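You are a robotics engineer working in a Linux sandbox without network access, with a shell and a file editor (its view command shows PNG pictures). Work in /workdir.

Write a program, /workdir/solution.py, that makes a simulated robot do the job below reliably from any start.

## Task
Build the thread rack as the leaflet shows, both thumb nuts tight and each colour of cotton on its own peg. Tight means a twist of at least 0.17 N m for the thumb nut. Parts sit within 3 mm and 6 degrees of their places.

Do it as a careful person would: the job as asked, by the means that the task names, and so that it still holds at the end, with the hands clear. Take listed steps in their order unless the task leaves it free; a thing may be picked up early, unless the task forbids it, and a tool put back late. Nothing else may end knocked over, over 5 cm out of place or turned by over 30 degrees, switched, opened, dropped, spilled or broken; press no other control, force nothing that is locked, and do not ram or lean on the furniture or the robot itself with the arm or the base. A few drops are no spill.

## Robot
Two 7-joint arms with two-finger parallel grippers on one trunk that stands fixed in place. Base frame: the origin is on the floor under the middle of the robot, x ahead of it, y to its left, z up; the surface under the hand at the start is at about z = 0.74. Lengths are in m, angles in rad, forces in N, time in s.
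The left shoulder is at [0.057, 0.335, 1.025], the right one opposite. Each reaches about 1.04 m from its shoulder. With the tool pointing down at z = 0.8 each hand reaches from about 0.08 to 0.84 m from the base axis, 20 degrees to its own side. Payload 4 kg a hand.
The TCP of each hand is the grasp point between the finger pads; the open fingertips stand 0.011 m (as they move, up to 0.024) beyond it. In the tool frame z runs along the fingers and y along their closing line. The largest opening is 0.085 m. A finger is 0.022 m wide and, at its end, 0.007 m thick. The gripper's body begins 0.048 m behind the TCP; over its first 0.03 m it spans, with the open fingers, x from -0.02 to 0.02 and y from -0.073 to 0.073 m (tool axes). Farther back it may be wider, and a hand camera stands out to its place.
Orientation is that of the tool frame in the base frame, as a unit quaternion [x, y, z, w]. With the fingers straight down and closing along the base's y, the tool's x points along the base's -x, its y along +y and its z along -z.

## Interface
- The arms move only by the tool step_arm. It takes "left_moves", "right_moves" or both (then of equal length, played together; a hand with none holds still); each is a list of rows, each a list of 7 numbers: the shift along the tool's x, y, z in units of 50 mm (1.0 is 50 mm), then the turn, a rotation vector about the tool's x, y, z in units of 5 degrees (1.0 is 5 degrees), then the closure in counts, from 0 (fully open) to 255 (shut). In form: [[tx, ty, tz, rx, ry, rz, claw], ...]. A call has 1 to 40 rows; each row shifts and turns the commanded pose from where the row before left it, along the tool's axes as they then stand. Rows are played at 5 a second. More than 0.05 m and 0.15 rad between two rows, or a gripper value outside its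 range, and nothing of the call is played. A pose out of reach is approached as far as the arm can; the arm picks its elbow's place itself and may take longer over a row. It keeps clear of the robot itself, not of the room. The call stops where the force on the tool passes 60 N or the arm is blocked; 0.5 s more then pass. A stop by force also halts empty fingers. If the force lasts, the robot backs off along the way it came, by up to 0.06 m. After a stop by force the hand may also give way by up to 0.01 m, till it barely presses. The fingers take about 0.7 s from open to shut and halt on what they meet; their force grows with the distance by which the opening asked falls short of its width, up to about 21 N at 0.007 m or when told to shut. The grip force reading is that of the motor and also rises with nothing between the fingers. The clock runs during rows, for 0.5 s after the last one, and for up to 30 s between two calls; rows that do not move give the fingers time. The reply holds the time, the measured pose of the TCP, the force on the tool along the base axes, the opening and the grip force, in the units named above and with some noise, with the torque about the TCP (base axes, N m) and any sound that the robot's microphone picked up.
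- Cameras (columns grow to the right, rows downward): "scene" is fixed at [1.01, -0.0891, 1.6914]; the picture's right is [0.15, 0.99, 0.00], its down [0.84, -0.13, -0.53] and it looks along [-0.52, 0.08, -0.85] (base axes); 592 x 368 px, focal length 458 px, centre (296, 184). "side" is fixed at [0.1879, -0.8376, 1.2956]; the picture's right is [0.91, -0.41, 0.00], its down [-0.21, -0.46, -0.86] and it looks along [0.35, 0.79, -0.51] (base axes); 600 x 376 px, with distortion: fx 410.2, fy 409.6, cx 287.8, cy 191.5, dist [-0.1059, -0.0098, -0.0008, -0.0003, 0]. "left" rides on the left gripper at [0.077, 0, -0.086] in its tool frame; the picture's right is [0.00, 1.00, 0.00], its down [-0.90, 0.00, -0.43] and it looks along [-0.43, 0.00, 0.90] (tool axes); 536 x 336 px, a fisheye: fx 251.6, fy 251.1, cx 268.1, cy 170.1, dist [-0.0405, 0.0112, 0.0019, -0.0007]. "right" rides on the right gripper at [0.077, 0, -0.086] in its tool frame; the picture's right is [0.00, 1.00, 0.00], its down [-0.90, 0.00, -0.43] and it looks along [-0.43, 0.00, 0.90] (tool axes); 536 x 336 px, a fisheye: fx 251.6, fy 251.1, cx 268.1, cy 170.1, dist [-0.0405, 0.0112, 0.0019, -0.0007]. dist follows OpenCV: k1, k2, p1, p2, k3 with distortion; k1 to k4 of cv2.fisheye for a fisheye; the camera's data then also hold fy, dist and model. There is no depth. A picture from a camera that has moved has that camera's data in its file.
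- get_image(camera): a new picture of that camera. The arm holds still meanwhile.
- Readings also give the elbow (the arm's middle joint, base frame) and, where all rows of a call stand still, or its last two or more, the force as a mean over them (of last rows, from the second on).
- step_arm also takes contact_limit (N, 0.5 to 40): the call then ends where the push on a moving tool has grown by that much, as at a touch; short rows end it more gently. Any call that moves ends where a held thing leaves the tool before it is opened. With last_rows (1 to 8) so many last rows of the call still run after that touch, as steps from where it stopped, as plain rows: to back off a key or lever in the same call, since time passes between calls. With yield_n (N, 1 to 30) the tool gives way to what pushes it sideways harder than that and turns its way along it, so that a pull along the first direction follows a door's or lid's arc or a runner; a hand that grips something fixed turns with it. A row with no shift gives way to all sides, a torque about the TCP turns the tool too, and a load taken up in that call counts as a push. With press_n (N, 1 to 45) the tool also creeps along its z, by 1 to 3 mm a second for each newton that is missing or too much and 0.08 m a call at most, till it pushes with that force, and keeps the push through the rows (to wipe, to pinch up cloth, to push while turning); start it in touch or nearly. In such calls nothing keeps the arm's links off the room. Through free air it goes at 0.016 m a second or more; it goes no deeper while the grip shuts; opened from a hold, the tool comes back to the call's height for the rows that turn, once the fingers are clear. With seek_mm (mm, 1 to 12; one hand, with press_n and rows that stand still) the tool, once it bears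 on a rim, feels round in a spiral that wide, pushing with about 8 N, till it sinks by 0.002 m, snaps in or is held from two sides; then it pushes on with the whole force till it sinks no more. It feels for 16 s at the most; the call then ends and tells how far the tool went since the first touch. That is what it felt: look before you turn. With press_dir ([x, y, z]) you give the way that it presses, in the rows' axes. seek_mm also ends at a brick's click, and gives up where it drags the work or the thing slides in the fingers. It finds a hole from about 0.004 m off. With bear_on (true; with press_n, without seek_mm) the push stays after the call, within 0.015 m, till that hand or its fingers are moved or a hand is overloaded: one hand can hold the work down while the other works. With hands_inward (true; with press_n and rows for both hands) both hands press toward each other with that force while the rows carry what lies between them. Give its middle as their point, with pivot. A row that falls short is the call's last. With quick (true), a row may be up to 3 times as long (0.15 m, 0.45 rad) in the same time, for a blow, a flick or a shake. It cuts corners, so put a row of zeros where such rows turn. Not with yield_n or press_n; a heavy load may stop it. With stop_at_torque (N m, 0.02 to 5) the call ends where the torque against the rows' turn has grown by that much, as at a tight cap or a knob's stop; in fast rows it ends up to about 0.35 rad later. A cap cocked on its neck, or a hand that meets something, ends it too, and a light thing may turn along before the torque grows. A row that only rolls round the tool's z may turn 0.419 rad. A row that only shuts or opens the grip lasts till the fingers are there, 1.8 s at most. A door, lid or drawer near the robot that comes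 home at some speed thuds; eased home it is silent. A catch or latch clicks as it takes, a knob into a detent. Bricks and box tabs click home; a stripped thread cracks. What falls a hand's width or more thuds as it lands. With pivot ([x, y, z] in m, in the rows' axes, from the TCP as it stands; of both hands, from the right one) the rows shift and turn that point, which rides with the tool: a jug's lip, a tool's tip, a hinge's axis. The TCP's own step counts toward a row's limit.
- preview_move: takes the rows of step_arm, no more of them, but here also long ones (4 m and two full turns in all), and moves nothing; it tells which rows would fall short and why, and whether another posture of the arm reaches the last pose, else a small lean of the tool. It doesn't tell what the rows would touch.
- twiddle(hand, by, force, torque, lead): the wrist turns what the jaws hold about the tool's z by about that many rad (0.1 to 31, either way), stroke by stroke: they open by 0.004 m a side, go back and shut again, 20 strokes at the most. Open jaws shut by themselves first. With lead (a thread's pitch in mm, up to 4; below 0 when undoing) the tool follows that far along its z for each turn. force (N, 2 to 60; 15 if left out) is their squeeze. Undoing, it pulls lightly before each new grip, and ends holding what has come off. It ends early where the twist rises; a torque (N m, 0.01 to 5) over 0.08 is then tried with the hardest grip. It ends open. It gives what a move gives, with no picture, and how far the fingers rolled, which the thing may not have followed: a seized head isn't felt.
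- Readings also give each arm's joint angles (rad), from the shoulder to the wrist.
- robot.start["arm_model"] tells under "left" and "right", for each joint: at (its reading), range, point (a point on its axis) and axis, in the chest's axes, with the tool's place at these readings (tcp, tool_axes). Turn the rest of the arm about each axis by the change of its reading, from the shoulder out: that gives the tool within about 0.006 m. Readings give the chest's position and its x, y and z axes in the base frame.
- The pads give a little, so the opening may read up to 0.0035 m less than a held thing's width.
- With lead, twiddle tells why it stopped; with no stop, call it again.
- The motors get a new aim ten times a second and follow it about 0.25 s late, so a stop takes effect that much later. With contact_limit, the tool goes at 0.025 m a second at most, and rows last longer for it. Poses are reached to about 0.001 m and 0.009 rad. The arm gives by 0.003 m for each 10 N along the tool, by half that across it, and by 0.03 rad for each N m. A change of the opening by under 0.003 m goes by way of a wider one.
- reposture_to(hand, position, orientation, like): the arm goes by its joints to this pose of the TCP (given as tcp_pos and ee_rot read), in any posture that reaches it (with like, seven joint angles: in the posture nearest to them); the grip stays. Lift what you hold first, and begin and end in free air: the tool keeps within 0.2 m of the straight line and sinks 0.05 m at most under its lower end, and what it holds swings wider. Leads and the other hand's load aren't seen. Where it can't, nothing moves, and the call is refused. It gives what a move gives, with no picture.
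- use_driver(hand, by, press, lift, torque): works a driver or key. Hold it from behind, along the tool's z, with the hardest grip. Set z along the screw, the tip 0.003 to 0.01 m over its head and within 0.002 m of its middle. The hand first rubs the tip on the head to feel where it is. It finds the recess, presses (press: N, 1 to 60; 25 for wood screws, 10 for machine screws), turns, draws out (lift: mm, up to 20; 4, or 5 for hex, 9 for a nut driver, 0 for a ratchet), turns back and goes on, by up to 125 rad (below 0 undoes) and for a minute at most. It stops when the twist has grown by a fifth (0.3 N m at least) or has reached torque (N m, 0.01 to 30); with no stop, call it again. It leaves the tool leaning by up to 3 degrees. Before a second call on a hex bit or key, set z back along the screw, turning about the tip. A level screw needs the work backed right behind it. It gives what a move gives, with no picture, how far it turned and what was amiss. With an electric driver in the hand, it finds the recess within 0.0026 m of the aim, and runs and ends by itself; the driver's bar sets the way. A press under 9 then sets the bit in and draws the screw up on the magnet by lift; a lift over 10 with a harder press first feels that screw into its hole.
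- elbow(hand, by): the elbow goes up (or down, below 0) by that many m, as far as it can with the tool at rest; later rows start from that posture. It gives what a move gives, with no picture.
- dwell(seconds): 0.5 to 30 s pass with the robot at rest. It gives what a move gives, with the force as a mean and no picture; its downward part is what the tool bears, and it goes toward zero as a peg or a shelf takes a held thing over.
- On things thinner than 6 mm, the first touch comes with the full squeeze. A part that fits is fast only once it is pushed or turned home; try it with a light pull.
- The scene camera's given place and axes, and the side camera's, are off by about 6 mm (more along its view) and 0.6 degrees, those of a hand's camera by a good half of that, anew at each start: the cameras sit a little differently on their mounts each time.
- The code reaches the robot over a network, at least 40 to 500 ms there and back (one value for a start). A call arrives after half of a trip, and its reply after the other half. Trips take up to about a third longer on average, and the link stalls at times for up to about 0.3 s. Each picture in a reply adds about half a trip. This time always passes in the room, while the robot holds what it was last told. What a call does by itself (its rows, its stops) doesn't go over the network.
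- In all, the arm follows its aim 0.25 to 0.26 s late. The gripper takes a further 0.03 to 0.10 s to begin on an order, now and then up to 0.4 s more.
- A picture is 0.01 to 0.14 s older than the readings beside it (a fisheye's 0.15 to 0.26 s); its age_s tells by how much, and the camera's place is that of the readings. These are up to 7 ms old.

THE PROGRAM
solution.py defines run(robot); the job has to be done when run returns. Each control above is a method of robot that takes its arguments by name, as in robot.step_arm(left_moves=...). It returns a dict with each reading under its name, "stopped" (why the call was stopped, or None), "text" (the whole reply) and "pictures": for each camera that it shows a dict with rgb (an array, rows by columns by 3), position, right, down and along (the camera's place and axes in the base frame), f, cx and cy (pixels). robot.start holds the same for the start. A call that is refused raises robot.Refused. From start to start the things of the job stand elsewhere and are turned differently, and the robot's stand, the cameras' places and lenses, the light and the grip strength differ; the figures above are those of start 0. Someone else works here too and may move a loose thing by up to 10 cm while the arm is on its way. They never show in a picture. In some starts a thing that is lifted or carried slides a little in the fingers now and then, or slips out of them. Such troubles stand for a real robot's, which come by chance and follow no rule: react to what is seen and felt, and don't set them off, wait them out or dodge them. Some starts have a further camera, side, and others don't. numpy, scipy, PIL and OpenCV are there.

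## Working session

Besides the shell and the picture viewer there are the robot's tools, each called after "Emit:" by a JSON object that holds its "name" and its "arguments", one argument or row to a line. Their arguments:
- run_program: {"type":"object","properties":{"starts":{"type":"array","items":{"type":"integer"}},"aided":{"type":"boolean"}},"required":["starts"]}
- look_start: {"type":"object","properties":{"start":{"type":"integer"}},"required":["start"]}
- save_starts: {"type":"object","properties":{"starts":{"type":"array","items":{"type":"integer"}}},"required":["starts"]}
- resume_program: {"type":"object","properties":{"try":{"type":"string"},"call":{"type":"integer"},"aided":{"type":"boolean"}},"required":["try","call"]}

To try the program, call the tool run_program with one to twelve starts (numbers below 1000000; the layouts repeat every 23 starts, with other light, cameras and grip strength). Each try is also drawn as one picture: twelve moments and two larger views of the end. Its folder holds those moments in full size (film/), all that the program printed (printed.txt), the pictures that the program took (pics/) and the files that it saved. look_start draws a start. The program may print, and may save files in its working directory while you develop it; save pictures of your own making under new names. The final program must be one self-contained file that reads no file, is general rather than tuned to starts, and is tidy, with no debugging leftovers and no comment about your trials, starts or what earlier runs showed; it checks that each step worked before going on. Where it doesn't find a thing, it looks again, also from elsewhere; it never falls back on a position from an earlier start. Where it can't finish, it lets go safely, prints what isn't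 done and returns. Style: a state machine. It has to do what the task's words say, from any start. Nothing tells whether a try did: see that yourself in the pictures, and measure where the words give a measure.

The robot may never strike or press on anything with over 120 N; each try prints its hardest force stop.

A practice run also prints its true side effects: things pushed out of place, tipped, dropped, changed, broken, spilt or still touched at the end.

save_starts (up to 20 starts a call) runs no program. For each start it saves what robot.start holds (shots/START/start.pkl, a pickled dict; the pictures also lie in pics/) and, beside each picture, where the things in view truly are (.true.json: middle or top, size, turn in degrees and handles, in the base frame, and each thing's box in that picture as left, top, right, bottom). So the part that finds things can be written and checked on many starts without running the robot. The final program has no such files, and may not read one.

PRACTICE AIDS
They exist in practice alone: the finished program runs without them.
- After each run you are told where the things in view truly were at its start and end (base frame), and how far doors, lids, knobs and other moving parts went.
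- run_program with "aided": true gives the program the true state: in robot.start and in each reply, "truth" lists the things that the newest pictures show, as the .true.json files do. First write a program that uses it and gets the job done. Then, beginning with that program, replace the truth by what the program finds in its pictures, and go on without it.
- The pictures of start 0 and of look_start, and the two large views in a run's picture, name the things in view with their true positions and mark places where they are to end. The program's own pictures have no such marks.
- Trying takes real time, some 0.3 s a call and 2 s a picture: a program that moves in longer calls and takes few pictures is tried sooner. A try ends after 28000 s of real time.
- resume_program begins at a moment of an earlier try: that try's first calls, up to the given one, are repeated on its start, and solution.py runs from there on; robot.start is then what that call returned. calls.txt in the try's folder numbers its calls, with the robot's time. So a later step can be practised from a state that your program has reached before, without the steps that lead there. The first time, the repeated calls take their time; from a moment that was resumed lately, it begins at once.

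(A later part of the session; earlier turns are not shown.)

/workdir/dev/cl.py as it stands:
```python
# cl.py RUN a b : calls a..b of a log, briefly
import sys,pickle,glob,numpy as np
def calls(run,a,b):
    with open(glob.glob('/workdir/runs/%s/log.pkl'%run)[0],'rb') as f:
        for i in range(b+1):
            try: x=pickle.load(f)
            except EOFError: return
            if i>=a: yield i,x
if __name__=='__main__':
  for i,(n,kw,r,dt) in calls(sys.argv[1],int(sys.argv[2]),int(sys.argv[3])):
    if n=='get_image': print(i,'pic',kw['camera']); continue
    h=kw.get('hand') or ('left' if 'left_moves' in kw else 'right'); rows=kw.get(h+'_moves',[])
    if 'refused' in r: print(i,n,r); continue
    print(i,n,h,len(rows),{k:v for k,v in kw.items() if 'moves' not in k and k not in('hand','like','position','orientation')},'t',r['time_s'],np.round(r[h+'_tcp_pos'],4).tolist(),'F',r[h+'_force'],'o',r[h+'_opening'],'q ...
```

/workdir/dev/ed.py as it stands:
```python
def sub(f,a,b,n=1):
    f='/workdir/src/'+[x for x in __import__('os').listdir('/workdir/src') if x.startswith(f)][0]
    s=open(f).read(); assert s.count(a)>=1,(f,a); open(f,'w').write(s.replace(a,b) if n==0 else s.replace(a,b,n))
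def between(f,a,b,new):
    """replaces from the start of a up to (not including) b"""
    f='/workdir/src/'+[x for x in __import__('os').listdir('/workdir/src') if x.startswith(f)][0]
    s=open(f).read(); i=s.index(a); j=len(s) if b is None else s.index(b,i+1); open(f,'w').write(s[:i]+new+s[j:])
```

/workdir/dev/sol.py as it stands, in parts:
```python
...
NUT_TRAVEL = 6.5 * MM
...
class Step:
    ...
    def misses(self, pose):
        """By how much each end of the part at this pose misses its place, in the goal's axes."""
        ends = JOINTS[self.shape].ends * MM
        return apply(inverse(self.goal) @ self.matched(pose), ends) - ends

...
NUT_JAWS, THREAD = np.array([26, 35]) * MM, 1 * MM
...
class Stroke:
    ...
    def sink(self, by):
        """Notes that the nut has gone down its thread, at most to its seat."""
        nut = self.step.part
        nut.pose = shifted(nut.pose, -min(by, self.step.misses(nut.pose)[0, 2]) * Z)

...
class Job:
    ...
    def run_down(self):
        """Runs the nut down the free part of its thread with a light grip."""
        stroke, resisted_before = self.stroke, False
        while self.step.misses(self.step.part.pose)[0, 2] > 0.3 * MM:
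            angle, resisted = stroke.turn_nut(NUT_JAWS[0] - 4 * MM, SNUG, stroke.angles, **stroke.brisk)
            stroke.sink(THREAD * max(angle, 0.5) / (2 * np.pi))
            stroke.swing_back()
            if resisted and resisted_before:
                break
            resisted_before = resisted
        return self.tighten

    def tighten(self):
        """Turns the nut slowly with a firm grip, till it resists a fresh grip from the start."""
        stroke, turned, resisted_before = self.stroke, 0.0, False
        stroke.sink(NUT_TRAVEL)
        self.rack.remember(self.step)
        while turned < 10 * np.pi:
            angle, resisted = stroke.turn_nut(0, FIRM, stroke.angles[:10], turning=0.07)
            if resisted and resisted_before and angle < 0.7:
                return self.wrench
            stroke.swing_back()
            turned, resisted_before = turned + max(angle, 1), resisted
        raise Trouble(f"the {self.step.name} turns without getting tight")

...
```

Emit:
{"name": "resume_program", "arguments": {
  "try": "022_start46",
  "call": 277
}}

```text
start 46: the program ran to its end; ended at 641 s after 139 calls; force stops 0; side effects: tr red is still touched; picture: runs/025_start46/film.png
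truly, at the start (base frame, m): rack base middle [0.608, -0.041, 0.753], turned 2.0 degrees; red cotton reel middle [0.36, 0.251, 0.76], turned 168.0 degrees; orange cotton reel middle [0.368, 0.342, 0.76], turned -61.0 degrees; yellow cotton reel middle [0.396, 0.031, 0.76], turned 21.0 degrees; pink cotton reel middle [0.726, 0.242, 0.76], turned 141.0 degrees; green cotton reel middle [0.455, 0.033, 0.76], turned -75.0 degrees; teal cotton reel middle [0.466, 0.216, 0.776], turned -62.0 degrees; blue cotton reel middle [0.55, 0.256, 0.776], turned -29.0 degrees; purple cotton reel middle [0.371, -0.044, 0.76], turned -147.0 degrees; white cotton reel middle [0.541, 0.114, 0.76], turned 15.0 degrees; grey cotton reel middle [0.405, 0.391, 0.76], turned 1.0 degrees; brown cotton reel middle [0.734, 0.336, 0.753], turned 84.0 degrees; black cotton reel middle [0.57, 0.403, 0.76], turned 166.0 degrees; dark tie bar middle [0.6, 0.255, 0.761], turned -90.0 degrees; stepped side middle [0.612, -0.353, 0.836], turned 167.0 degrees; stepped side middle [0.667, -0.365, 0.836], turned 167.0 degrees
truly, at the end (base frame, m): rack base middle [0.608, -0.041, 0.753], turned 2.0 degrees; red cotton reel middle [0.547, -0.109, 0.87], turned 92.0 degrees; orange cotton reel middle [0.368, 0.342, 0.76], turned -61.0 degrees; yellow cotton reel middle [0.396, 0.031, 0.76], turned 21.0 degrees; pink cotton reel middle [0.726, 0.242, 0.76], turned 141.0 degrees; green cotton reel middle [0.542, -0.057, 0.842], turned -12.0 degrees; teal cotton reel middle [0.585, -0.056, 0.842], turned 166.0 degrees; blue cotton reel middle [0.629, -0.054, 0.842], turned -41.0 degrees; purple cotton reel middle [0.673, -0.052, 0.842], turned -113.0 degrees; white cotton reel middle [0.541,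 -0.006, 0.87], turned -86.0 degrees; grey cotton reel middle [0.585, -0.003, 0.87], turned -84.0 degrees; brown cotton reel middle [0.629, -0.001, 0.87], turned -175.0 degrees; black cotton reel middle [0.672, 0.001, 0.87], turned 77.0 degrees; dark tie bar middle [0.6, 0.255, 0.761], turned -90.0 degrees; stepped side middle [0.508, -0.045, 0.842], turned 2.0 degrees; stepped side middle [0.708, -0.036, 0.842], turned 2.0 degrees
CAP [640.6, 140, 44]
```

```bash
cd /workdir && grep "elbow\|TROUBLE\|== plan\|not there\|afresh" runs/025_start46/notes.txt | cut -c1-170 | head -40; python3 dev/cl.py 025_start46 8 24 | cut -c1-190
```

```text
   0.0 c0 p0 == plan brown reel cpu 1
 450.5 c14 p2 elbow left 0.13 0.01 [-0.1  1.  -0.2  1.4 -1.4  1.3 -1.5]
 466.5 c26 p7 == plan black reel cpu 3
 502.0 c50 p14 == plan green reel cpu 5
 535.2 c70 p21 == plan teal reel cpu 7
 567.1 c90 p28 == plan blue reel cpu 9
 595.7 c110 p35 == plan purple reel cpu 11
 624.4 c130 p42 == plan red reel cpu 13
8 step_arm left 8 {} t 439.7 [0.73, 0.3351, 0.8083] F [0.2, 0.1, -0.6] o 0.0268 q [-0.24, 1.19, -0.77, 0.8, 0.73, 1.34, -0.18]  
9 pic left
10 step_arm left 10 {} t 442.5 [0.7014, 0.2004, 0.8773] F [-0.6, 0.3, 0.6] o 0.0268 q [-0.3, 1.08, -0.82, 0.97, 0.3, 1.18, -1.12]  
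11 step_arm left 7 {} t 444.5 [0.68, 0.0898, 0.9674] F [-0.4, 0.4, 0.0] o 0.0268 q [-0.37, 1.05, -0.94, 1.1, -0.09, 1.02, -1.68]  
12 step_arm left 7 {} t 446.4 [0.6553, 0.0289, 1.0088] F [0.3, -0.2, -0.1] o 0.0268 q [-0.45, 1.17, -1.05, 1.29, -0.47, 0.84, -1.95]  
13 step_arm left 3 {} t 447.6 [0.639, 0.015, 0.9895] F [-0.1, -0.1, -1.1] o 0.0268 q [-0.5, 1.35, -1.15, 1.38, -0.55, 0.77, -1.88]  
14 elbow left 0 {'by': 0.1285481250855629} t 450.5 [0.6394, 0.0147, 0.9894] F [0.0, 0.8, -0.3] o 0.0268 q [-0.09, 1.01, -0.19, 1.4, -1.43, 1.34, -1.47]  
15 step_arm left 8 {} t 452.6 [0.6272, 0.0144, 0.9292] F [0.6, 0.1, 0.0] o 0.0268 q [-0.13, 1.18, -0.26, 1.41, -1.45, 1.36, -0.58]  
16 pic left
17 step_arm left 6 {'contact_limit': 2.5} t 454.6 [0.6268, 0.0145, 0.9057] F [0.2, 0.3, -0.4] o 0.0264 q [-0.12, 1.22, -0.24, 1.4, -1.45, 1.37, -0.54]  
18 pic left
19 step_arm left 5 {'contact_limit': 10} t 456.4 [0.6269, 0.0133, 0.9021] F [0.2, -0.3, -0.4] o 0.0264 q [-0.12, 1.23, -0.24, 1.39, -1.46, 1.37, -0.54]  
20 step_arm left 13 {'contact_limit': 5} t 459.6 [0.6275, 0.0142, 0.8917] F [0.9, 0.2, 0.1] o 0.0264 q [-0.12, 1.25, -0.24, 1.38, -1.45, 1.37, -0.53]  
21 pic left
22 step_arm left 12 {'contact_limit': 8} t 462.9 [0.628, 0.0145, 0.8732] F [0.1, -0.5, 5.3] o 0.0264 q [-0.12, 1.3, -0.24, 1.35, -1.45, 1.38, -0.5]  
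23 pic left
24 step_arm left 1 {} t 464.5 [0.628, 0.0145, 0.8731] F [-0.5, 0.3, 0.6] o 0.0346 q [-0.12, 1.3, -0.24, 1.35, -1.45, 1.38, -0.5]  
```

```bash
cd /workdir/dev && python3 - <<'E'
from ed import *
sub('80_','''        stroke, turned, resisted_before = self.stroke, 0.0, False
        stroke.sink(NUT_TRAVEL)''','''        stroke, resisted_before = self.stroke, False
        spare = 2 * np.pi * (5 + self.step.misses(self.step.part.pose)[0, 2] / THREAD)
        stroke.sink(NUT_TRAVEL)''')
sub('80_','while turned < 10 * np.pi:','while spare > 0:')
sub('80_','turned, resisted_before = turned + max(angle, 1), resisted','spare, resisted_before = spare - max(angle, 0.7), resisted')
E
cd .. && python3 build.py --log --cap=2800 --real=5500 && python3 dev/lint.py | grep -v "unused local" | head; mkdir -p /tmp/dryrun && cd /tmp/dryrun && timeout 500 python3 /workdir/dev/dry.py 4 2>&1 | tail -5 | cut -c1-200; rm -rf /tmp/src_026; cp -r /workdir/src /tmp/src_026
```

```text
UNDEFINED run RESUME
UNDEFINED run SKIP
UNDEFINED call CAP
UNDEFINED call REAL
unused _run
unused persistent_id
unused persistent_load
attrs? []
4 t 1150 cpu 57
   The rack is built and both thumb nuts are tight.
```

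Emit:
{"name": "run_program", "arguments": {
  "starts": [80,108,73,83,75,77,88,71,74,82,84,89]
}}

```text
start 80: the program ran to its end; ended at 1436 s after 730 calls; force stops 0; side effects: none; picture: runs/026_start80/film.png
truly, at the start (base frame, m): rack base middle [0.605, -0.052, 0.753], turned 49.0 degrees; red cotton reel middle [0.738, 0.138, 0.76], turned -23.0 degrees; orange cotton reel middle [0.518, 0.083, 0.776], turned -2.0 degrees; yellow cotton reel middle [0.697, 0.102, 0.76], turned -149.0 degrees; pink cotton reel middle [0.432, -0.03, 0.76], turned 38.0 degrees; green cotton reel middle [0.39, 0.179, 0.776], turned 64.0 degrees; teal cotton reel middle [0.605, 0.163, 0.776], turned -121.0 degrees; blue cotton reel middle [0.259, 0.188, 0.76], turned -26.0 degrees; purple cotton reel middle [0.34, 0.21, 0.776], turned 53.0 degrees; white cotton reel middle [0.602, 0.281, 0.76], turned 149.0 degrees; grey cotton reel middle [0.541, 0.367, 0.76], turned -155.0 degrees; brown cotton reel middle [0.499, 0.14, 0.776], turned -95.0 degrees; black cotton reel middle [0.453, 0.099, 0.776], turned -146.0 degrees; dark tie bar middle [0.491, 0.216, 0.761], turned -45.0 degrees; stepped side middle [0.911, -0.178, 0.836], turned -144.0 degrees; stepped side middle [0.957, -0.145, 0.836], turned -144.0 degrees
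truly, at the end (base frame, m): rack base middle [0.605, -0.052, 0.753], turned 49.0 degrees; red cotton reel middle [0.612, -0.146, 0.814], turned -77.0 degrees; orange cotton reel middle [0.641, -0.113, 0.814], turned 45.0 degrees; yellow cotton reel middle [0.67, -0.08, 0.814], turned -111.0 degrees; pink cotton reel middle [0.699, -0.046, 0.814], turned 103.0 degrees; green cotton reel middle [0.573, -0.11, 0.842], turned -40.0 degrees; teal cotton reel middle [0.602, -0.077, 0.842], turned 149.0 degrees; blue cotton reel middle [0.631, -0.044, 0.842], turned 156.0 degrees; purple cotton reel middle [0.659, -0.012, 0.842], turned -112.0 degrees; white cotton reel middle [0.534, -0.076, 0.87], turned 124.0 degrees; grey cotton reel middle [0.562, -0.043, 0.87], turned -123.0 degrees; brown cotton reel middle [0.591, -0.01, 0.87], turned -33.0 degrees; black cotton reel middle [0.62, 0.023, 0.87], turned 126.0 degrees; dark tie bar middle [0.547, -0.002, 0.917], turned 49.0 degrees; stepped side middle [0.54, -0.128, 0.842], turned 49.0 degrees; stepped side middle [0.671, 0.023, 0.842], turned 49.0 degrees
The rack is built and both thumb nuts are tight.

start 108: the program ran to its end; ended at 1524 s after 820 calls; force stops 0; side effects: none; picture: runs/026_start108/film.png
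truly, at the start (base frame, m): rack base middle [0.708, 0.117, 0.753], turned -41.0 degrees; red cotton reel middle [0.368, 0.355, 0.76], turned 80.0 degrees; orange cotton reel middle [0.444, 0.093, 0.76], turned 154.0 degrees; yellow cotton reel middle [0.545, 0.03, 0.76], turned -52.0 degrees; pink cotton reel middle [0.529, 0.291, 0.776], turned 121.0 degrees; green cotton reel middle [0.524, 0.177, 0.776], turned -166.0 degrees; teal cotton reel middle [0.398, 0.204, 0.776], turned 138.0 degrees; blue cotton reel middle [0.339, 0.188, 0.76], turned -60.0 degrees; purple cotton reel middle [0.559, -0.023, 0.76], turned 149.0 degrees; white cotton reel middle [0.412, 0.411, 0.76], turned -179.0 degrees; grey cotton reel middle [0.298, 0.298, 0.76], turned -19.0 degrees; brown cotton reel middle [0.499, 0.058, 0.76], turned -141.0 degrees; black cotton reel middle [0.402, 0.291, 0.776], turned 32.0 degrees; dark tie bar middle [0.57, 0.447, 0.758], turned 9.0 degrees; stepped side middle [0.973, -0.081, 0.836], turned -141.0 degrees; stepped side middle [1.018, -0.045, 0.836], turned -141.0 degrees
truly, at the end (base frame, m): rack base middle [0.709, 0.117, 0.753], turned -41.0 degrees; red cotton reel middle [0.616, 0.111, 0.814], turned 11.0 degrees; orange cotton reel middle [0.649, 0.083, 0.814], turned -24.0 degrees; yellow cotton reel middle [0.681, 0.054, 0.814], turned 101.0 degrees; pink cotton reel middle [0.714, 0.024, 0.814], turned -131.0 degrees; green cotton reel middle [0.651, 0.151, 0.842], turned -119.0 degrees; teal cotton reel middle [0.683, 0.122, 0.842], turned -138.0 degrees; blue cotton reel middle [0.716, 0.092, 0.842], turned 122.0 degrees; purple cotton reel middle [0.75, 0.063, 0.842], turned 122.0 degrees; white cotton reel middle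 [0.685, 0.188, 0.87], turned 167.0 degrees; grey cotton reel middle [0.717, 0.159, 0.87], turned 133.0 degrees; brown cotton reel middle [0.75, 0.131, 0.87], turned 133.0 degrees; black cotton reel middle [0.783, 0.101, 0.87], turned -85.0 degrees; dark tie bar middle [0.76, 0.176, 0.917], turned -41.0 degrees; stepped side middle [0.633, 0.183, 0.842], turned -41.0 degrees; stepped side middle [0.783, 0.051, 0.842], turned -41.0 degrees
left thumb nut: the thumb nut is not where it was
The rack is built and both thumb nuts are tight.

start 73: the program ran to its end; ended at 1866 s after 865 calls; force stops 0; side effects: none; picture: runs/026_start73/film.png
truly, at the start (base frame, m): rack base middle [0.701, -0.048, 0.753], turned -48.0 degrees; red cotton reel middle [0.648, 0.281, 0.76], turned -158.0 degrees; orange cotton reel middle [0.554, 0.245, 0.776], turned 119.0 degrees; yellow cotton reel middle [0.552, -0.119, 0.76], turned 56.0 degrees; pink cotton reel middle [0.728, 0.127, 0.76], turned -21.0 degrees; green cotton reel middle [0.612, -0.162, 0.76], turned 151.0 degrees; teal cotton reel middle [0.306, 0.073, 0.76], turned -106.0 degrees; blue cotton reel middle [0.441, 0.071, 0.776], turned 78.0 degrees; purple cotton reel middle [0.374, 0.231, 0.76], turned 73.0 degrees; white cotton reel middle [0.433, 0.003, 0.776], turned -90.0 degrees; grey cotton reel middle [0.383, 0.12, 0.776], turned 14.0 degrees; brown cotton reel middle [0.576, 0.329, 0.76], turned 160.0 degrees; black cotton reel middle [0.502, -0.085, 0.76], turned 0.0 degrees; dark tie bar middle [0.527, 0.18, 0.761], turned -45.0 degrees; stepped side middle [0.948, -0.203, 0.836], turned -132.0 degrees; stepped side middle [0.986, -0.16, 0.836], turned -132.0 degrees
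truly, at the end (base frame, m): rack base middle [0.701, -0.048, 0.753], turned -48.0 degrees; red cotton reel middle [0.609, -0.043, 0.814], turned -86.0 degrees; orange cotton reel middle [0.638, -0.075, 0.814], turned -121.0 degrees; yellow cotton reel middle [0.668, -0.108, 0.814], turned 80.0 degrees; pink cotton reel middle [0.696, -0.14, 0.814], turned 34.0 degrees; green cotton reel middle [0.646, -0.008, 0.842], turned 116.0 degrees; teal cotton reel middle [0.675, -0.041, 0.842], turned -108.0 degrees; blue cotton reel middle [0.705, -0.073, 0.842], turned 113.0 degrees; purple cotton reel middle [0.734, -0.106, 0.842], turned -21.0 degrees; white cotton reel middle [0.685, 0.026, 0.87], turned -4.0 degrees; grey cotton reel middle [0.715, -0.007, 0.87], turned -65.0 degrees; brown cotton reel middle [0.744, -0.038, 0.87], turned 95.0 degrees; black cotton reel middle [0.773, -0.07, 0.87], turned 20.0 degrees; dark tie bar middle [0.759, 0.004, 0.917], turned -47.0 degrees; stepped side middle [0.768, -0.122, 0.843], turned -48.0 degrees; stepped side middle [0.634, 0.026, 0.842], turned -48.0 degrees
orange reel: the orange reel is not where it was
right thumb nut: the right thumb nut could not be turned: out of reach
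The rack is built and both thumb nuts are tight.

start 83: the program ran to its end; ended at 1257 s after 702 calls; force stops 0; side effects: none; picture: runs/026_start83/film.png
truly, at the start (base frame, m): rack base middle [0.653, 0.134, 0.753], turned -43.0 degrees; red cotton reel middle [0.738, 0.24, 0.76], turned 116.0 degrees; orange cotton reel middle [0.314, 0.195, 0.76], turned 21.0 degrees; yellow cotton reel middle [0.568, 0.448, 0.76], turned 92.0 degrees; pink cotton reel middle [0.689, 0.316, 0.76], turned -162.0 degrees; green cotton reel middle [0.648, 0.356, 0.76], turned -40.0 degrees; teal cotton reel middle [0.513, 0.501, 0.76], turned 10.0 degrees; blue cotton reel middle [0.421, 0.268, 0.776], turned -81.0 degrees; purple cotton reel middle [0.586, -0.015, 0.76], turned -28.0 degrees; white cotton reel middle [0.321, 0.392, 0.76], turned 30.0 degrees; grey cotton reel middle [0.466, 0.317, 0.776], turned -25.0 degrees; brown cotton reel middle [0.276, 0.349, 0.76], turned -12.0 degrees; black cotton reel middle [0.462, 0.479, 0.776], turned 177.0 degrees; dark tie bar middle [0.491, 0.357, 0.761], turned -45.0 degrees; stepped side middle [0.94, -0.032, 0.836], turned -132.0 degrees; stepped side middle [0.978, 0.01, 0.836], turned -132.0 degrees
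truly, at the end (base frame, m): rack base middle [0.653, 0.133, 0.753], turned -43.0 degrees; red cotton reel middle [0.559, 0.13, 0.814], turned -119.0 degrees; orange cotton reel middle [0.592, 0.1, 0.814], turned -115.0 degrees; yellow cotton reel middle [0.623, 0.07, 0.814], turned -90.0 degrees; pink cotton reel middle [0.657, 0.041, 0.814], turned -60.0 degrees; green cotton reel middle [0.595, 0.167, 0.842], turned -12.0 degrees; teal cotton reel middle [0.627, 0.138, 0.842], turned 11.0 degrees; blue cotton reel middle [0.659, 0.109, 0.842], turned -135.0 degrees; purple cotton reel middle [0.691, 0.078, 0.842], turned -14.0 degrees; white cotton reel middle [0.632, 0.206, 0.87], turned -31.0 degrees; grey cotton reel middle [0.664, 0.176, 0.87], turned -135.0 degrees; brown cotton reel middle [0.695, 0.146, 0.87], turned -118.0 degrees; black cotton reel middle [0.728, 0.117, 0.87], turned 42.0 degrees; dark tie bar middle [0.707, 0.191, 0.917], turned -44.0 degrees; stepped side middle [0.58, 0.202, 0.842], turned -43.0 degrees; stepped side middle [0.726, 0.065, 0.842], turned -44.0 degrees
The rack is built and both thumb nuts are tight.

start 75: the program ran to its end; ended at 1569 s after 695 calls; force stops 0; side effects: none; picture: runs/026_start75/film.png
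truly, at the start (base frame, m): rack base middle [0.478, -0.421, 0.753], turned 159.0 degrees; red cotton reel middle [0.574, -0.24, 0.776], turned -72.0 degrees; orange cotton reel middle [0.293, -0.289, 0.76], turned 77.0 degrees; yellow cotton reel middle [0.322, -0.054, 0.776], turned 124.0 degrees; pink cotton reel middle [0.339, -0.237, 0.776], turned -91.0 degrees; green cotton reel middle [0.267, -0.49, 0.76], turned 9.0 degrees; teal cotton reel middle [0.375, -0.144, 0.776], turned 11.0 degrees; blue cotton reel middle [0.272, -0.042, 0.76], turned -102.0 degrees; purple cotton reel middle [0.405, -0.226, 0.776], turned 156.0 degrees; white cotton reel middle [0.261, -0.208, 0.76], turned -151.0 degrees; grey cotton reel middle [0.294, -0.104, 0.776], turned -24.0 degrees; brown cotton reel middle [0.306, 0.015, 0.76], turned 48.0 degrees; black cotton reel middle [0.273, -0.34, 0.76], turned 81.0 degrees; dark tie bar middle [0.488, -0.114, 0.761], turned 95.0 degrees; stepped side middle [0.531, -0.712, 0.836], turned 175.0 degrees; stepped side middle [0.588, -0.717, 0.836], turned 175.0 degrees
truly, at the end (base frame, m): rack base middle [0.478, -0.421, 0.753], turned 159.0 degrees; red cotton reel middle [0.564, -0.381, 0.814], turned -5.0 degrees; orange cotton reel middle [0.523, -0.365, 0.814], turned 129.0 degrees; yellow cotton reel middle [0.482, -0.35, 0.814], turned 85.0 degrees; pink cotton reel middle [0.441, -0.334, 0.814], turned -39.0 degrees; green cotton reel middle [0.546, -0.431, 0.842], turned 165.0 degrees; teal cotton reel middle [0.504, -0.414, 0.842], turned 17.0 degrees; blue cotton reel middle [0.464, -0.399, 0.842], turned -70.0 degrees; purple cotton reel middle [0.422, -0.383, 0.842], turned -152.0 degrees; white cotton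 reel middle [0.526, -0.48, 0.87], turned 156.0 degrees; grey cotton reel middle [0.484, -0.464, 0.87], turned -63.0 degrees; brown cotton reel middle [0.444, -0.448, 0.87], turned -66.0 degrees; black cotton reel middle [0.403, -0.433, 0.87], turned 56.0 degrees; dark tie bar middle [0.451, -0.493, 0.917], turned -21.0 degrees; stepped side middle [0.385, -0.384, 0.842], turned 159.0 degrees; stepped side middle [0.571, -0.457, 0.842], turned 159.0 degrees
left thumb nut: the right hand was stopped on its way: stopped in row 9 (right hand): the held thing left the tool; the commanded pose is now the measured one
The rack is built and both thumb nuts are tight.

start 77: the program ran to its end; ended at 1413 s after 769 calls; force stops 0; side effects: none; picture: runs/026_start77/film.png
truly, at the start (base frame, m): rack base middle [0.382, -0.424, 0.753], turned -89.0 degrees; red cotton reel middle [0.209, -0.259, 0.76], turned 140.0 degrees; orange cotton reel middle [0.579, -0.177, 0.753], turned -106.0 degrees; yellow cotton reel middle [0.216, -0.14, 0.76], turned 33.0 degrees; pink cotton reel middle [0.611, -0.12, 0.76], turned 163.0 degrees; green cotton reel middle [0.555, -0.398, 0.76], turned 30.0 degrees; teal cotton reel middle [0.457, -0.079, 0.776], turned 168.0 degrees; blue cotton reel middle [0.274, -0.207, 0.776], turned 75.0 degrees; purple cotton reel middle [0.228, -0.2, 0.76], turned -177.0 degrees; white cotton reel middle [0.306, -0.071, 0.776], turned 44.0 degrees; grey cotton reel middle [0.435, -0.006, 0.76], turned -179.0 degrees; brown cotton reel middle [0.227, -0.411, 0.76], turned 157.0 degrees; black cotton reel middle [0.515, -0.042, 0.776], turned -115.0 degrees; dark tie bar middle [0.438, -0.227, 0.761], turned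 168.0 degrees; stepped side middle [0.493, -0.738, 0.836], turned 180.0 degrees; stepped side middle [0.55, -0.739, 0.836], turned 180.0 degrees
truly, at the end (base frame, m): rack base middle [0.382, -0.424, 0.753], turned -89.0 degrees; red cotton reel middle [0.314, -0.361, 0.814], turned -100.0 degrees; orange cotton reel middle [0.315, -0.403, 0.814], turned -25.0 degrees; yellow cotton reel middle [0.317, -0.448, 0.814], turned -114.0 degrees; pink cotton reel middle [0.318, -0.492, 0.814], turned -168.0 degrees; green cotton reel middle [0.368, -0.359, 0.842], turned 39.0 degrees; teal cotton reel middle [0.369, -0.402, 0.842], turned 147.0 degrees; blue cotton reel middle [0.37, -0.446, 0.842], turned 0.0 degrees; purple cotton reel middle [0.371, -0.49, 0.842], turned 62.0 degrees; white cotton reel middle [0.419, -0.358, 0.87], turned 88.0 degrees; grey cotton reel middle [0.419, -0.402, 0.87], turned -1.0 degrees; brown cotton reel middle [0.421, -0.446, 0.87], turned 128.0 degrees; black cotton reel middle [0.421, -0.489, 0.87], turned 107.0 degrees; dark tie bar middle [0.461, -0.421, 0.917], turned 91.0 degrees; stepped side middle [0.38, -0.324, 0.842], turned -89.0 degrees; stepped side middle [0.385, -0.524, 0.842], turned -89.0 degrees
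middle rail: the rail is not where it was
blue reel: the blue reel did not come up
The rack is built and both thumb nuts are tight.

start 88: the program ran to its end; ended at 1385 s after 811 calls; force stops 0; side effects: none; picture: runs/026_start88/film.png
truly, at the start (base frame, m): rack base middle [0.46, -0.43, 0.753], turned -91.0 degrees; red cotton reel middle [0.39, -0.286, 0.762], turned -120.0 degrees; orange cotton reel middle [0.277, -0.37, 0.76], turned 51.0 degrees; yellow cotton reel middle [0.44, -0.2, 0.776], turned 89.0 degrees; pink cotton reel middle [0.628, -0.105, 0.76], turned -157.0 degrees; green cotton reel middle [0.397, -0.131, 0.776], turned 8.0 degrees; teal cotton reel middle [0.624, -0.03, 0.76], turned 65.0 degrees; blue cotton reel middle [0.553, -0.004, 0.76], turned -102.0 degrees; purple cotton reel middle [0.314, -0.311, 0.76], turned -144.0 degrees; white cotton reel middle [0.614, -0.335, 0.76], turned 66.0 degrees; grey cotton reel middle [0.556, -0.287, 0.753], turned -10.0 degrees; brown cotton reel middle [0.326, -0.262, 0.776], turned -46.0 degrees; black cotton reel middle [0.39, 0.004, 0.76], turned -62.0 degrees; dark tie bar middle [0.5, -0.145, 0.761], turned -90.0 degrees; stepped side middle [0.521, -0.747, 0.836], turned -175.0 degrees; stepped side middle [0.578, -0.742, 0.836], turned -175.0 degrees
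truly, at the end (base frame, m): rack base middle [0.46, -0.43, 0.753], turned -91.0 degrees; red cotton reel middle [0.397, -0.363, 0.814], turned -68.0 degrees; orange cotton reel middle [0.396, -0.407, 0.814], turned 124.0 degrees; yellow cotton reel middle [0.395, -0.451, 0.814], turned -2.0 degrees; pink cotton reel middle [0.393, -0.494, 0.814], turned -173.0 degrees; green cotton reel middle [0.448, -0.364, 0.842], turned 51.0 degrees; teal cotton reel middle [0.447, -0.409, 0.842], turned 50.0 degrees; blue cotton reel middle [0.447, -0.452, 0.842], turned 165.0 degrees; purple cotton reel middle [0.445, -0.496, 0.842], turned -157.0 degrees; white cotton reel middle [0.499, -0.366, 0.87], turned 78.0 degrees; grey cotton reel middle [0.498, -0.41, 0.87], turned 54.0 degrees; brown cotton reel middle [0.498, -0.453, 0.87], turned 176.0 degrees; black cotton reel middle [0.496, -0.498, 0.87], turned 131.0 degrees; dark tie bar middle [0.538, -0.432, 0.917], turned 89.0 degrees; stepped side middle [0.462, -0.33, 0.842], turned -91.0 degrees; stepped side middle [0.458, -0.53, 0.842], turned -91.0 degrees
pink reel: the pink reel is not where it was
The rack is built and both thumb nuts are tight.

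start 71: the program ran to its end; ended at 1362 s after 747 calls; force stops 0; side effects: none; picture: runs/026_start71/film.png
truly, at the start (base frame, m): rack base middle [0.667, 0.07, 0.753], turned -46.0 degrees; red cotton reel middle [0.587, -0.091, 0.76], turned 55.0 degrees; orange cotton reel middle [0.247, 0.241, 0.76], turned 54.0 degrees; yellow cotton reel middle [0.31, 0.314, 0.76], turned -40.0 degrees; pink cotton reel middle [0.475, 0.052, 0.76], turned 150.0 degrees; green cotton reel middle [0.445, 0.134, 0.776], turned -72.0 degrees; teal cotton reel middle [0.379, 0.204, 0.776], turned 147.0 degrees; blue cotton reel middle [0.271, 0.164, 0.753], turned -56.0 degrees; purple cotton reel middle [0.566, 0.382, 0.76], turned -57.0 degrees; white cotton reel middle [0.452, -0.013, 0.76], turned -96.0 degrees; grey cotton reel middle [0.52, 0.431, 0.76], turned -158.0 degrees; brown cotton reel middle [0.482, 0.161, 0.776], turned 147.0 degrees; black cotton reel middle [0.523, -0.037, 0.76], turned -85.0 degrees; dark tie bar middle [0.491, 0.286, 0.761], turned -45.0 degrees; stepped side middle [0.918, -0.117, 0.836], turned -131.0 degrees; stepped side middle [0.956, -0.074, 0.836], turned -131.0 degrees
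truly, at the end (base frame, m): rack base middle [0.667, 0.07, 0.753], turned -46.0 degrees; red cotton reel middle [0.573, 0.071, 0.814], turned 144.0 degrees; orange cotton reel middle [0.604, 0.039, 0.814], turned -54.0 degrees; yellow cotton reel middle [0.634, 0.007, 0.814], turned -117.0 degrees; pink cotton reel middle [0.666, -0.024, 0.814], turned -137.0 degrees; green cotton reel middle [0.612, 0.107, 0.842], turned -63.0 degrees; teal cotton reel middle [0.642, 0.074, 0.842], turned -14.0 degrees; blue cotton reel middle [0.673, 0.044, 0.842], turned -118.0 degrees; purple cotton reel middle [0.704, 0.013, 0.842], turned -28.0 degrees; white cotton reel middle [0.649, 0.142, 0.87], turned -112.0 degrees; grey cotton reel middle [0.68, 0.111, 0.87], turned 124.0 degrees; brown cotton reel middle [0.71, 0.079, 0.87], turned 56.0 degrees; black cotton reel middle [0.74, 0.047, 0.87], turned -147.0 degrees; dark tie bar middle [0.723, 0.124, 0.917], turned -46.0 degrees; stepped side middle [0.598, 0.142, 0.842], turned -46.0 degrees; stepped side middle [0.737, -0.003, 0.842], turned -46.0 degrees
teal reel: the teal reel is not where it was
The rack is built and both thumb nuts are tight.

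start 74: the program ran to its end; ended at 1493 s after 763 calls; force stops 0; side effects: none; picture: runs/026_start74/film.png
truly, at the start (base frame, m): rack base middle [0.691, 0.089, 0.753], turned -44.0 degrees; red cotton reel middle [0.45, 0.245, 0.776], turned -132.0 degrees; orange cotton reel middle [0.433, 0.322, 0.776], turned -117.0 degrees; yellow cotton reel middle [0.532, 0.392, 0.776], turned 44.0 degrees; pink cotton reel middle [0.35, 0.23, 0.776], turned -27.0 degrees; green cotton reel middle [0.681, 0.266, 0.753], turned -125.0 degrees; teal cotton reel middle [0.593, 0.409, 0.76], turned 12.0 degrees; blue cotton reel middle [0.599, 0.349, 0.776], turned 48.0 degrees; purple cotton reel middle [0.295, 0.291, 0.76], turned 80.0 degrees; white cotton reel middle [0.559, 0.29, 0.776], turned 53.0 degrees; grey cotton reel middle [0.379, 0.146, 0.76], turned -122.0 degrees; brown cotton reel middle [0.598, 0.246, 0.776], turned -114.0 degrees; black cotton reel middle [0.563, 0.189, 0.776], turned -74.0 degrees; dark tie bar middle [0.4, 0.404, 0.745], turned 45.0 degrees; stepped side middle [0.937, -0.045, 0.836], turned -126.0 degrees; stepped side middle [0.97, 0.001, 0.836], turned -126.0 degrees
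truly, at the end (base frame, m): rack base middle [0.691, 0.089, 0.753], turned -44.0 degrees; red cotton reel middle [0.599, 0.088, 0.814], turned 167.0 degrees; orange cotton reel middle [0.632, 0.057, 0.814], turned -164.0 degrees; yellow cotton reel middle [0.662, 0.026, 0.814], turned 10.0 degrees; pink cotton reel middle [0.694, -0.004, 0.814], turned -103.0 degrees; green cotton reel middle [0.636, 0.125, 0.842], turned -180.0 degrees; teal cotton reel middle [0.667, 0.094, 0.842], turned 8.0 degrees; blue cotton reel middle [0.699, 0.063, 0.842], turned 168.0 degrees; purple cotton reel middle [0.729, 0.033, 0.842], turned -12.0 degrees; white cotton reel middle [0.672, 0.162, 0.87], turned -9.0 degrees; grey cotton reel middle [0.704, 0.131, 0.87], turned -34.0 degrees; brown cotton reel middle [0.735, 0.101, 0.87], turned -84.0 degrees; black cotton reel middle [0.766, 0.071, 0.87], turned -30.0 degrees; dark tie bar middle [0.747, 0.145, 0.917], turned 136.0 degrees; stepped side middle [0.62, 0.158, 0.842], turned -44.0 degrees; stepped side middle [0.764, 0.019, 0.842], turned -44.0 degrees
right thumb nut: the thumb nut is not where it was
The rack is built and both thumb nuts are tight.

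start 82: the program ran to its end; ended at 1390 s after 802 calls; force stops 0; side effects: none; picture: runs/026_start82/film.png
truly, at the start (base frame, m): rack base middle [0.658, -0.01, 0.753], turned -39.0 degrees; red cotton reel middle [0.231, 0.155, 0.76], turned 165.0 degrees; orange cotton reel middle [0.338, 0.034, 0.76], turned -55.0 degrees; yellow cotton reel middle [0.46, -0.049, 0.76], turned 49.0 degrees; pink cotton reel middle [0.739, 0.136, 0.76], turned 68.0 degrees; green cotton reel middle [0.553, 0.344, 0.753], turned -45.0 degrees; teal cotton reel middle [0.299, 0.071, 0.76], turned -94.0 degrees; blue cotton reel middle [0.325, 0.249, 0.76], turned -140.0 degrees; purple cotton reel middle [0.542, -0.174, 0.76], turned 61.0 degrees; white cotton reel middle [0.496, -0.091, 0.76], turned 155.0 degrees; grey cotton reel middle [0.653, 0.221, 0.76], turned -115.0 degrees; brown cotton reel middle [0.322, 0.13, 0.776], turned 149.0 degrees; black cotton reel middle [0.369, 0.107, 0.776], turned -135.0 degrees; dark tie bar middle [0.491, 0.216, 0.761], turned -45.0 degrees; stepped side middle [0.91, -0.181, 0.836], turned -138.0 degrees; stepped side middle [0.953, -0.143, 0.836], turned -138.0 degrees
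truly, at the end (base frame, m): rack base middle [0.658, -0.01, 0.753], turned -39.0 degrees; red cotton reel middle [0.566, -0.019, 0.814], turned 50.0 degrees; orange cotton reel middle [0.6, -0.047, 0.814], turned -55.0 degrees; yellow cotton reel middle [0.634, -0.074, 0.814], turned 124.0 degrees; pink cotton reel middle [0.668, -0.102, 0.814], turned 147.0 degrees; green cotton reel middle [0.599, 0.022, 0.842], turned -100.0 degrees; teal cotton reel middle [0.633, -0.007, 0.842], turned -94.0 degrees; blue cotton reel middle [0.667, -0.034, 0.842], turned 136.0 degrees; purple cotton reel middle [0.7, -0.062, 0.842], turned 15.0 degrees; white cotton reel middle [0.631, 0.061, 0.87], turned 123.0 degrees; grey cotton reel middle [0.666, 0.033, 0.87], turned 162.0 degrees; brown cotton reel middle [0.699, 0.006, 0.87], turned 6.0 degrees; black cotton reel middle [0.733, -0.021, 0.87], turned -69.0 degrees; dark tie bar middle [0.706, 0.05, 0.917], turned -39.0 degrees; stepped side middle [0.58, 0.053, 0.842], turned -39.0 degrees; stepped side middle [0.735, -0.073, 0.842], turned -39.0 degrees
brown reel: the left hand was stopped on its way: stopped in row 10 (left hand): the held thing left the tool; the commanded pose is now the measured one
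The rack is built and both thumb nuts are tight.

start 84: the program ran to its end; ended at 1605 s after 806 calls; force stops 0; side effects: none; picture: runs/026_start84/film.png
truly, at the start (base frame, m): rack base middle [0.654, 0.05, 0.753], turned -46.0 degrees; red cotton reel middle [0.762, 0.149, 0.76], turned 120.0 degrees; orange cotton reel middle [0.269, 0.27, 0.76], turned -160.0 degrees; yellow cotton reel middle [0.278, 0.163, 0.76], turned -68.0 degrees; pink cotton reel middle [0.373, 0.38, 0.76], turned 98.0 degrees; green cotton reel middle [0.46, 0.016, 0.76], turned 20.0 degrees; teal cotton reel middle [0.303, 0.301, 0.76], turned 118.0 degrees; blue cotton reel middle [0.352, 0.215, 0.776], turned -106.0 degrees; purple cotton reel middle [0.495, 0.175, 0.776], turned -144.0 degrees; white cotton reel middle [0.549, 0.422, 0.76], turned 16.0 degrees; grey cotton reel middle [0.368, 0.089, 0.76], turned -58.0 degrees; brown cotton reel middle [0.421, 0.044, 0.76], turned -110.0 degrees; black cotton reel middle [0.472, 0.392, 0.776], turned -45.0 degrees; dark tie bar middle [0.491, 0.286, 0.761], turned -45.0 degrees; stepped side middle [0.91, -0.124, 0.836], turned -137.0 degrees; stepped side middle [0.952, -0.086, 0.836], turned -137.0 degrees
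truly, at the end (base frame, m): rack base middle [0.654, 0.05, 0.753], turned -46.0 degrees; red cotton reel middle [0.762, 0.149, 0.76], turned 120.0 degrees; orange cotton reel middle [0.269, 0.27, 0.76], turned -160.0 degrees; yellow cotton reel middle [0.278, 0.163, 0.76], turned -68.0 degrees; pink cotton reel middle [0.373, 0.38, 0.76], turned 98.0 degrees; green cotton reel middle [0.46, 0.016, 0.76], turned 20.0 degrees; teal cotton reel middle [0.303, 0.301, 0.76], turned 118.0 degrees; blue cotton reel middle [0.352, 0.215, 0.776], turned -106.0 degrees; purple cotton reel middle [0.495, 0.175, 0.776], turned -144.0 degrees; white cotton reel middle [0.549, 0.422, 0.76], turned 16.0 degrees; grey cotton reel middle [0.368, 0.089, 0.76], turned -58.0 degrees; brown cotton reel middle [0.421, 0.044, 0.76], turned -110.0 degrees; black cotton reel middle [0.472, 0.392, 0.776], turned -45.0 degrees; dark tie bar middle [0.491, 0.286, 0.761], turned -45.0 degrees; stepped side middle [0.584, 0.122, 0.842], turned -46.0 degrees; stepped side middle [0.942, -0.043, 0.841], turned -137.0 degrees
left side: the left hand was stopped on its way: stopped in row 7 (left hand): the held thing left the tool; the commanded pose is now the measured one
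right side: no right side is in sight
right side: no right side is in sight
right side: no right side is in sight
right side: the side is not where it was
right side: no right side is in sight
right side: the side is not where it was
right side: no right side is in sight
right side: the side could not be grasped
right side: no right side is in sight
Not done, or not in place: right side, bottom rail, middle rail, top rail, white reel, grey reel, brown reel, black reel, green reel, teal reel, blue reel, purple reel, red reel, orange reel, yellow reel, pink reel, tie bar, left thumb nut, right thumb nut

start 89: the program ran to its end; ended at 1581 s after 757 calls; force stops 0; side effects: none; picture: runs/026_start89/film.png
truly, at the start (base frame, m): rack base middle [0.664, 0.13, 0.753], turned -44.0 degrees; red cotton reel middle [0.587, 0.33, 0.776], turned -67.0 degrees; orange cotton reel middle [0.354, 0.419, 0.76], turned 148.0 degrees; yellow cotton reel middle [0.238, 0.298, 0.76], turned -14.0 degrees; pink cotton reel middle [0.785, 0.202, 0.76], turned 0.0 degrees; green cotton reel middle [0.501, 0.432, 0.776], turned -33.0 degrees; teal cotton reel middle [0.606, 0.425, 0.753], turned 139.0 degrees; blue cotton reel middle [0.573, 0.46, 0.76], turned -145.0 degrees; purple cotton reel middle [0.706, 0.305, 0.76], turned 176.0 degrees; white cotton reel middle [0.476, 0.193, 0.776], turned 143.0 degrees; grey cotton reel middle [0.274, 0.253, 0.76], turned 88.0 degrees; brown cotton reel middle [0.526, 0.013, 0.76], turned -126.0 degrees; black cotton reel middle [0.442, 0.146, 0.776], turned 113.0 degrees; dark tie bar middle [0.491, 0.357, 0.761], turned -45.0 degrees; stepped side middle [0.931, -0.067, 0.836], turned -139.0 degrees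; stepped side middle [0.974, -0.029, 0.836], turned -139.0 degrees
truly, at the end (base frame, m): rack base middle [0.664, 0.13, 0.753], turned -44.0 degrees; red cotton reel middle [0.57, 0.128, 0.814], turned -34.0 degrees; orange cotton reel middle [0.602, 0.097, 0.814], turned 47.0 degrees; yellow cotton reel middle [0.633, 0.067, 0.814], turned -163.0 degrees; pink cotton reel middle [0.665, 0.036, 0.814], turned 91.0 degrees; green cotton reel middle [0.608, 0.166, 0.842], turned -1.0 degrees; teal cotton reel middle [0.639, 0.136, 0.842], turned -41.0 degrees; blue cotton reel middle [0.671, 0.105, 0.842], turned -130.0 degrees; purple cotton reel middle [0.702, 0.075, 0.842], turned -155.0 degrees; white cotton reel middle [0.644, 0.202, 0.87], turned 143.0 degrees; grey cotton reel middle [0.675, 0.172, 0.87], turned -165.0 degrees; brown cotton reel middle [0.707, 0.141, 0.87], turned -64.0 degrees; black cotton reel middle [0.738, 0.112, 0.87], turned 175.0 degrees; dark tie bar middle [0.718, 0.185, 0.917], turned -44.0 degrees; stepped side middle [0.736, 0.06, 0.842], turned -44.0 degrees; stepped side middle [0.592, 0.2, 0.842], turned -44.0 degrees
purple reel: the left hand was stopped on its way: stopped in row 7 (left hand): the held thing left the tool; the commanded pose is now the measured one
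The rack is built and both thumb nuts are tight.
```

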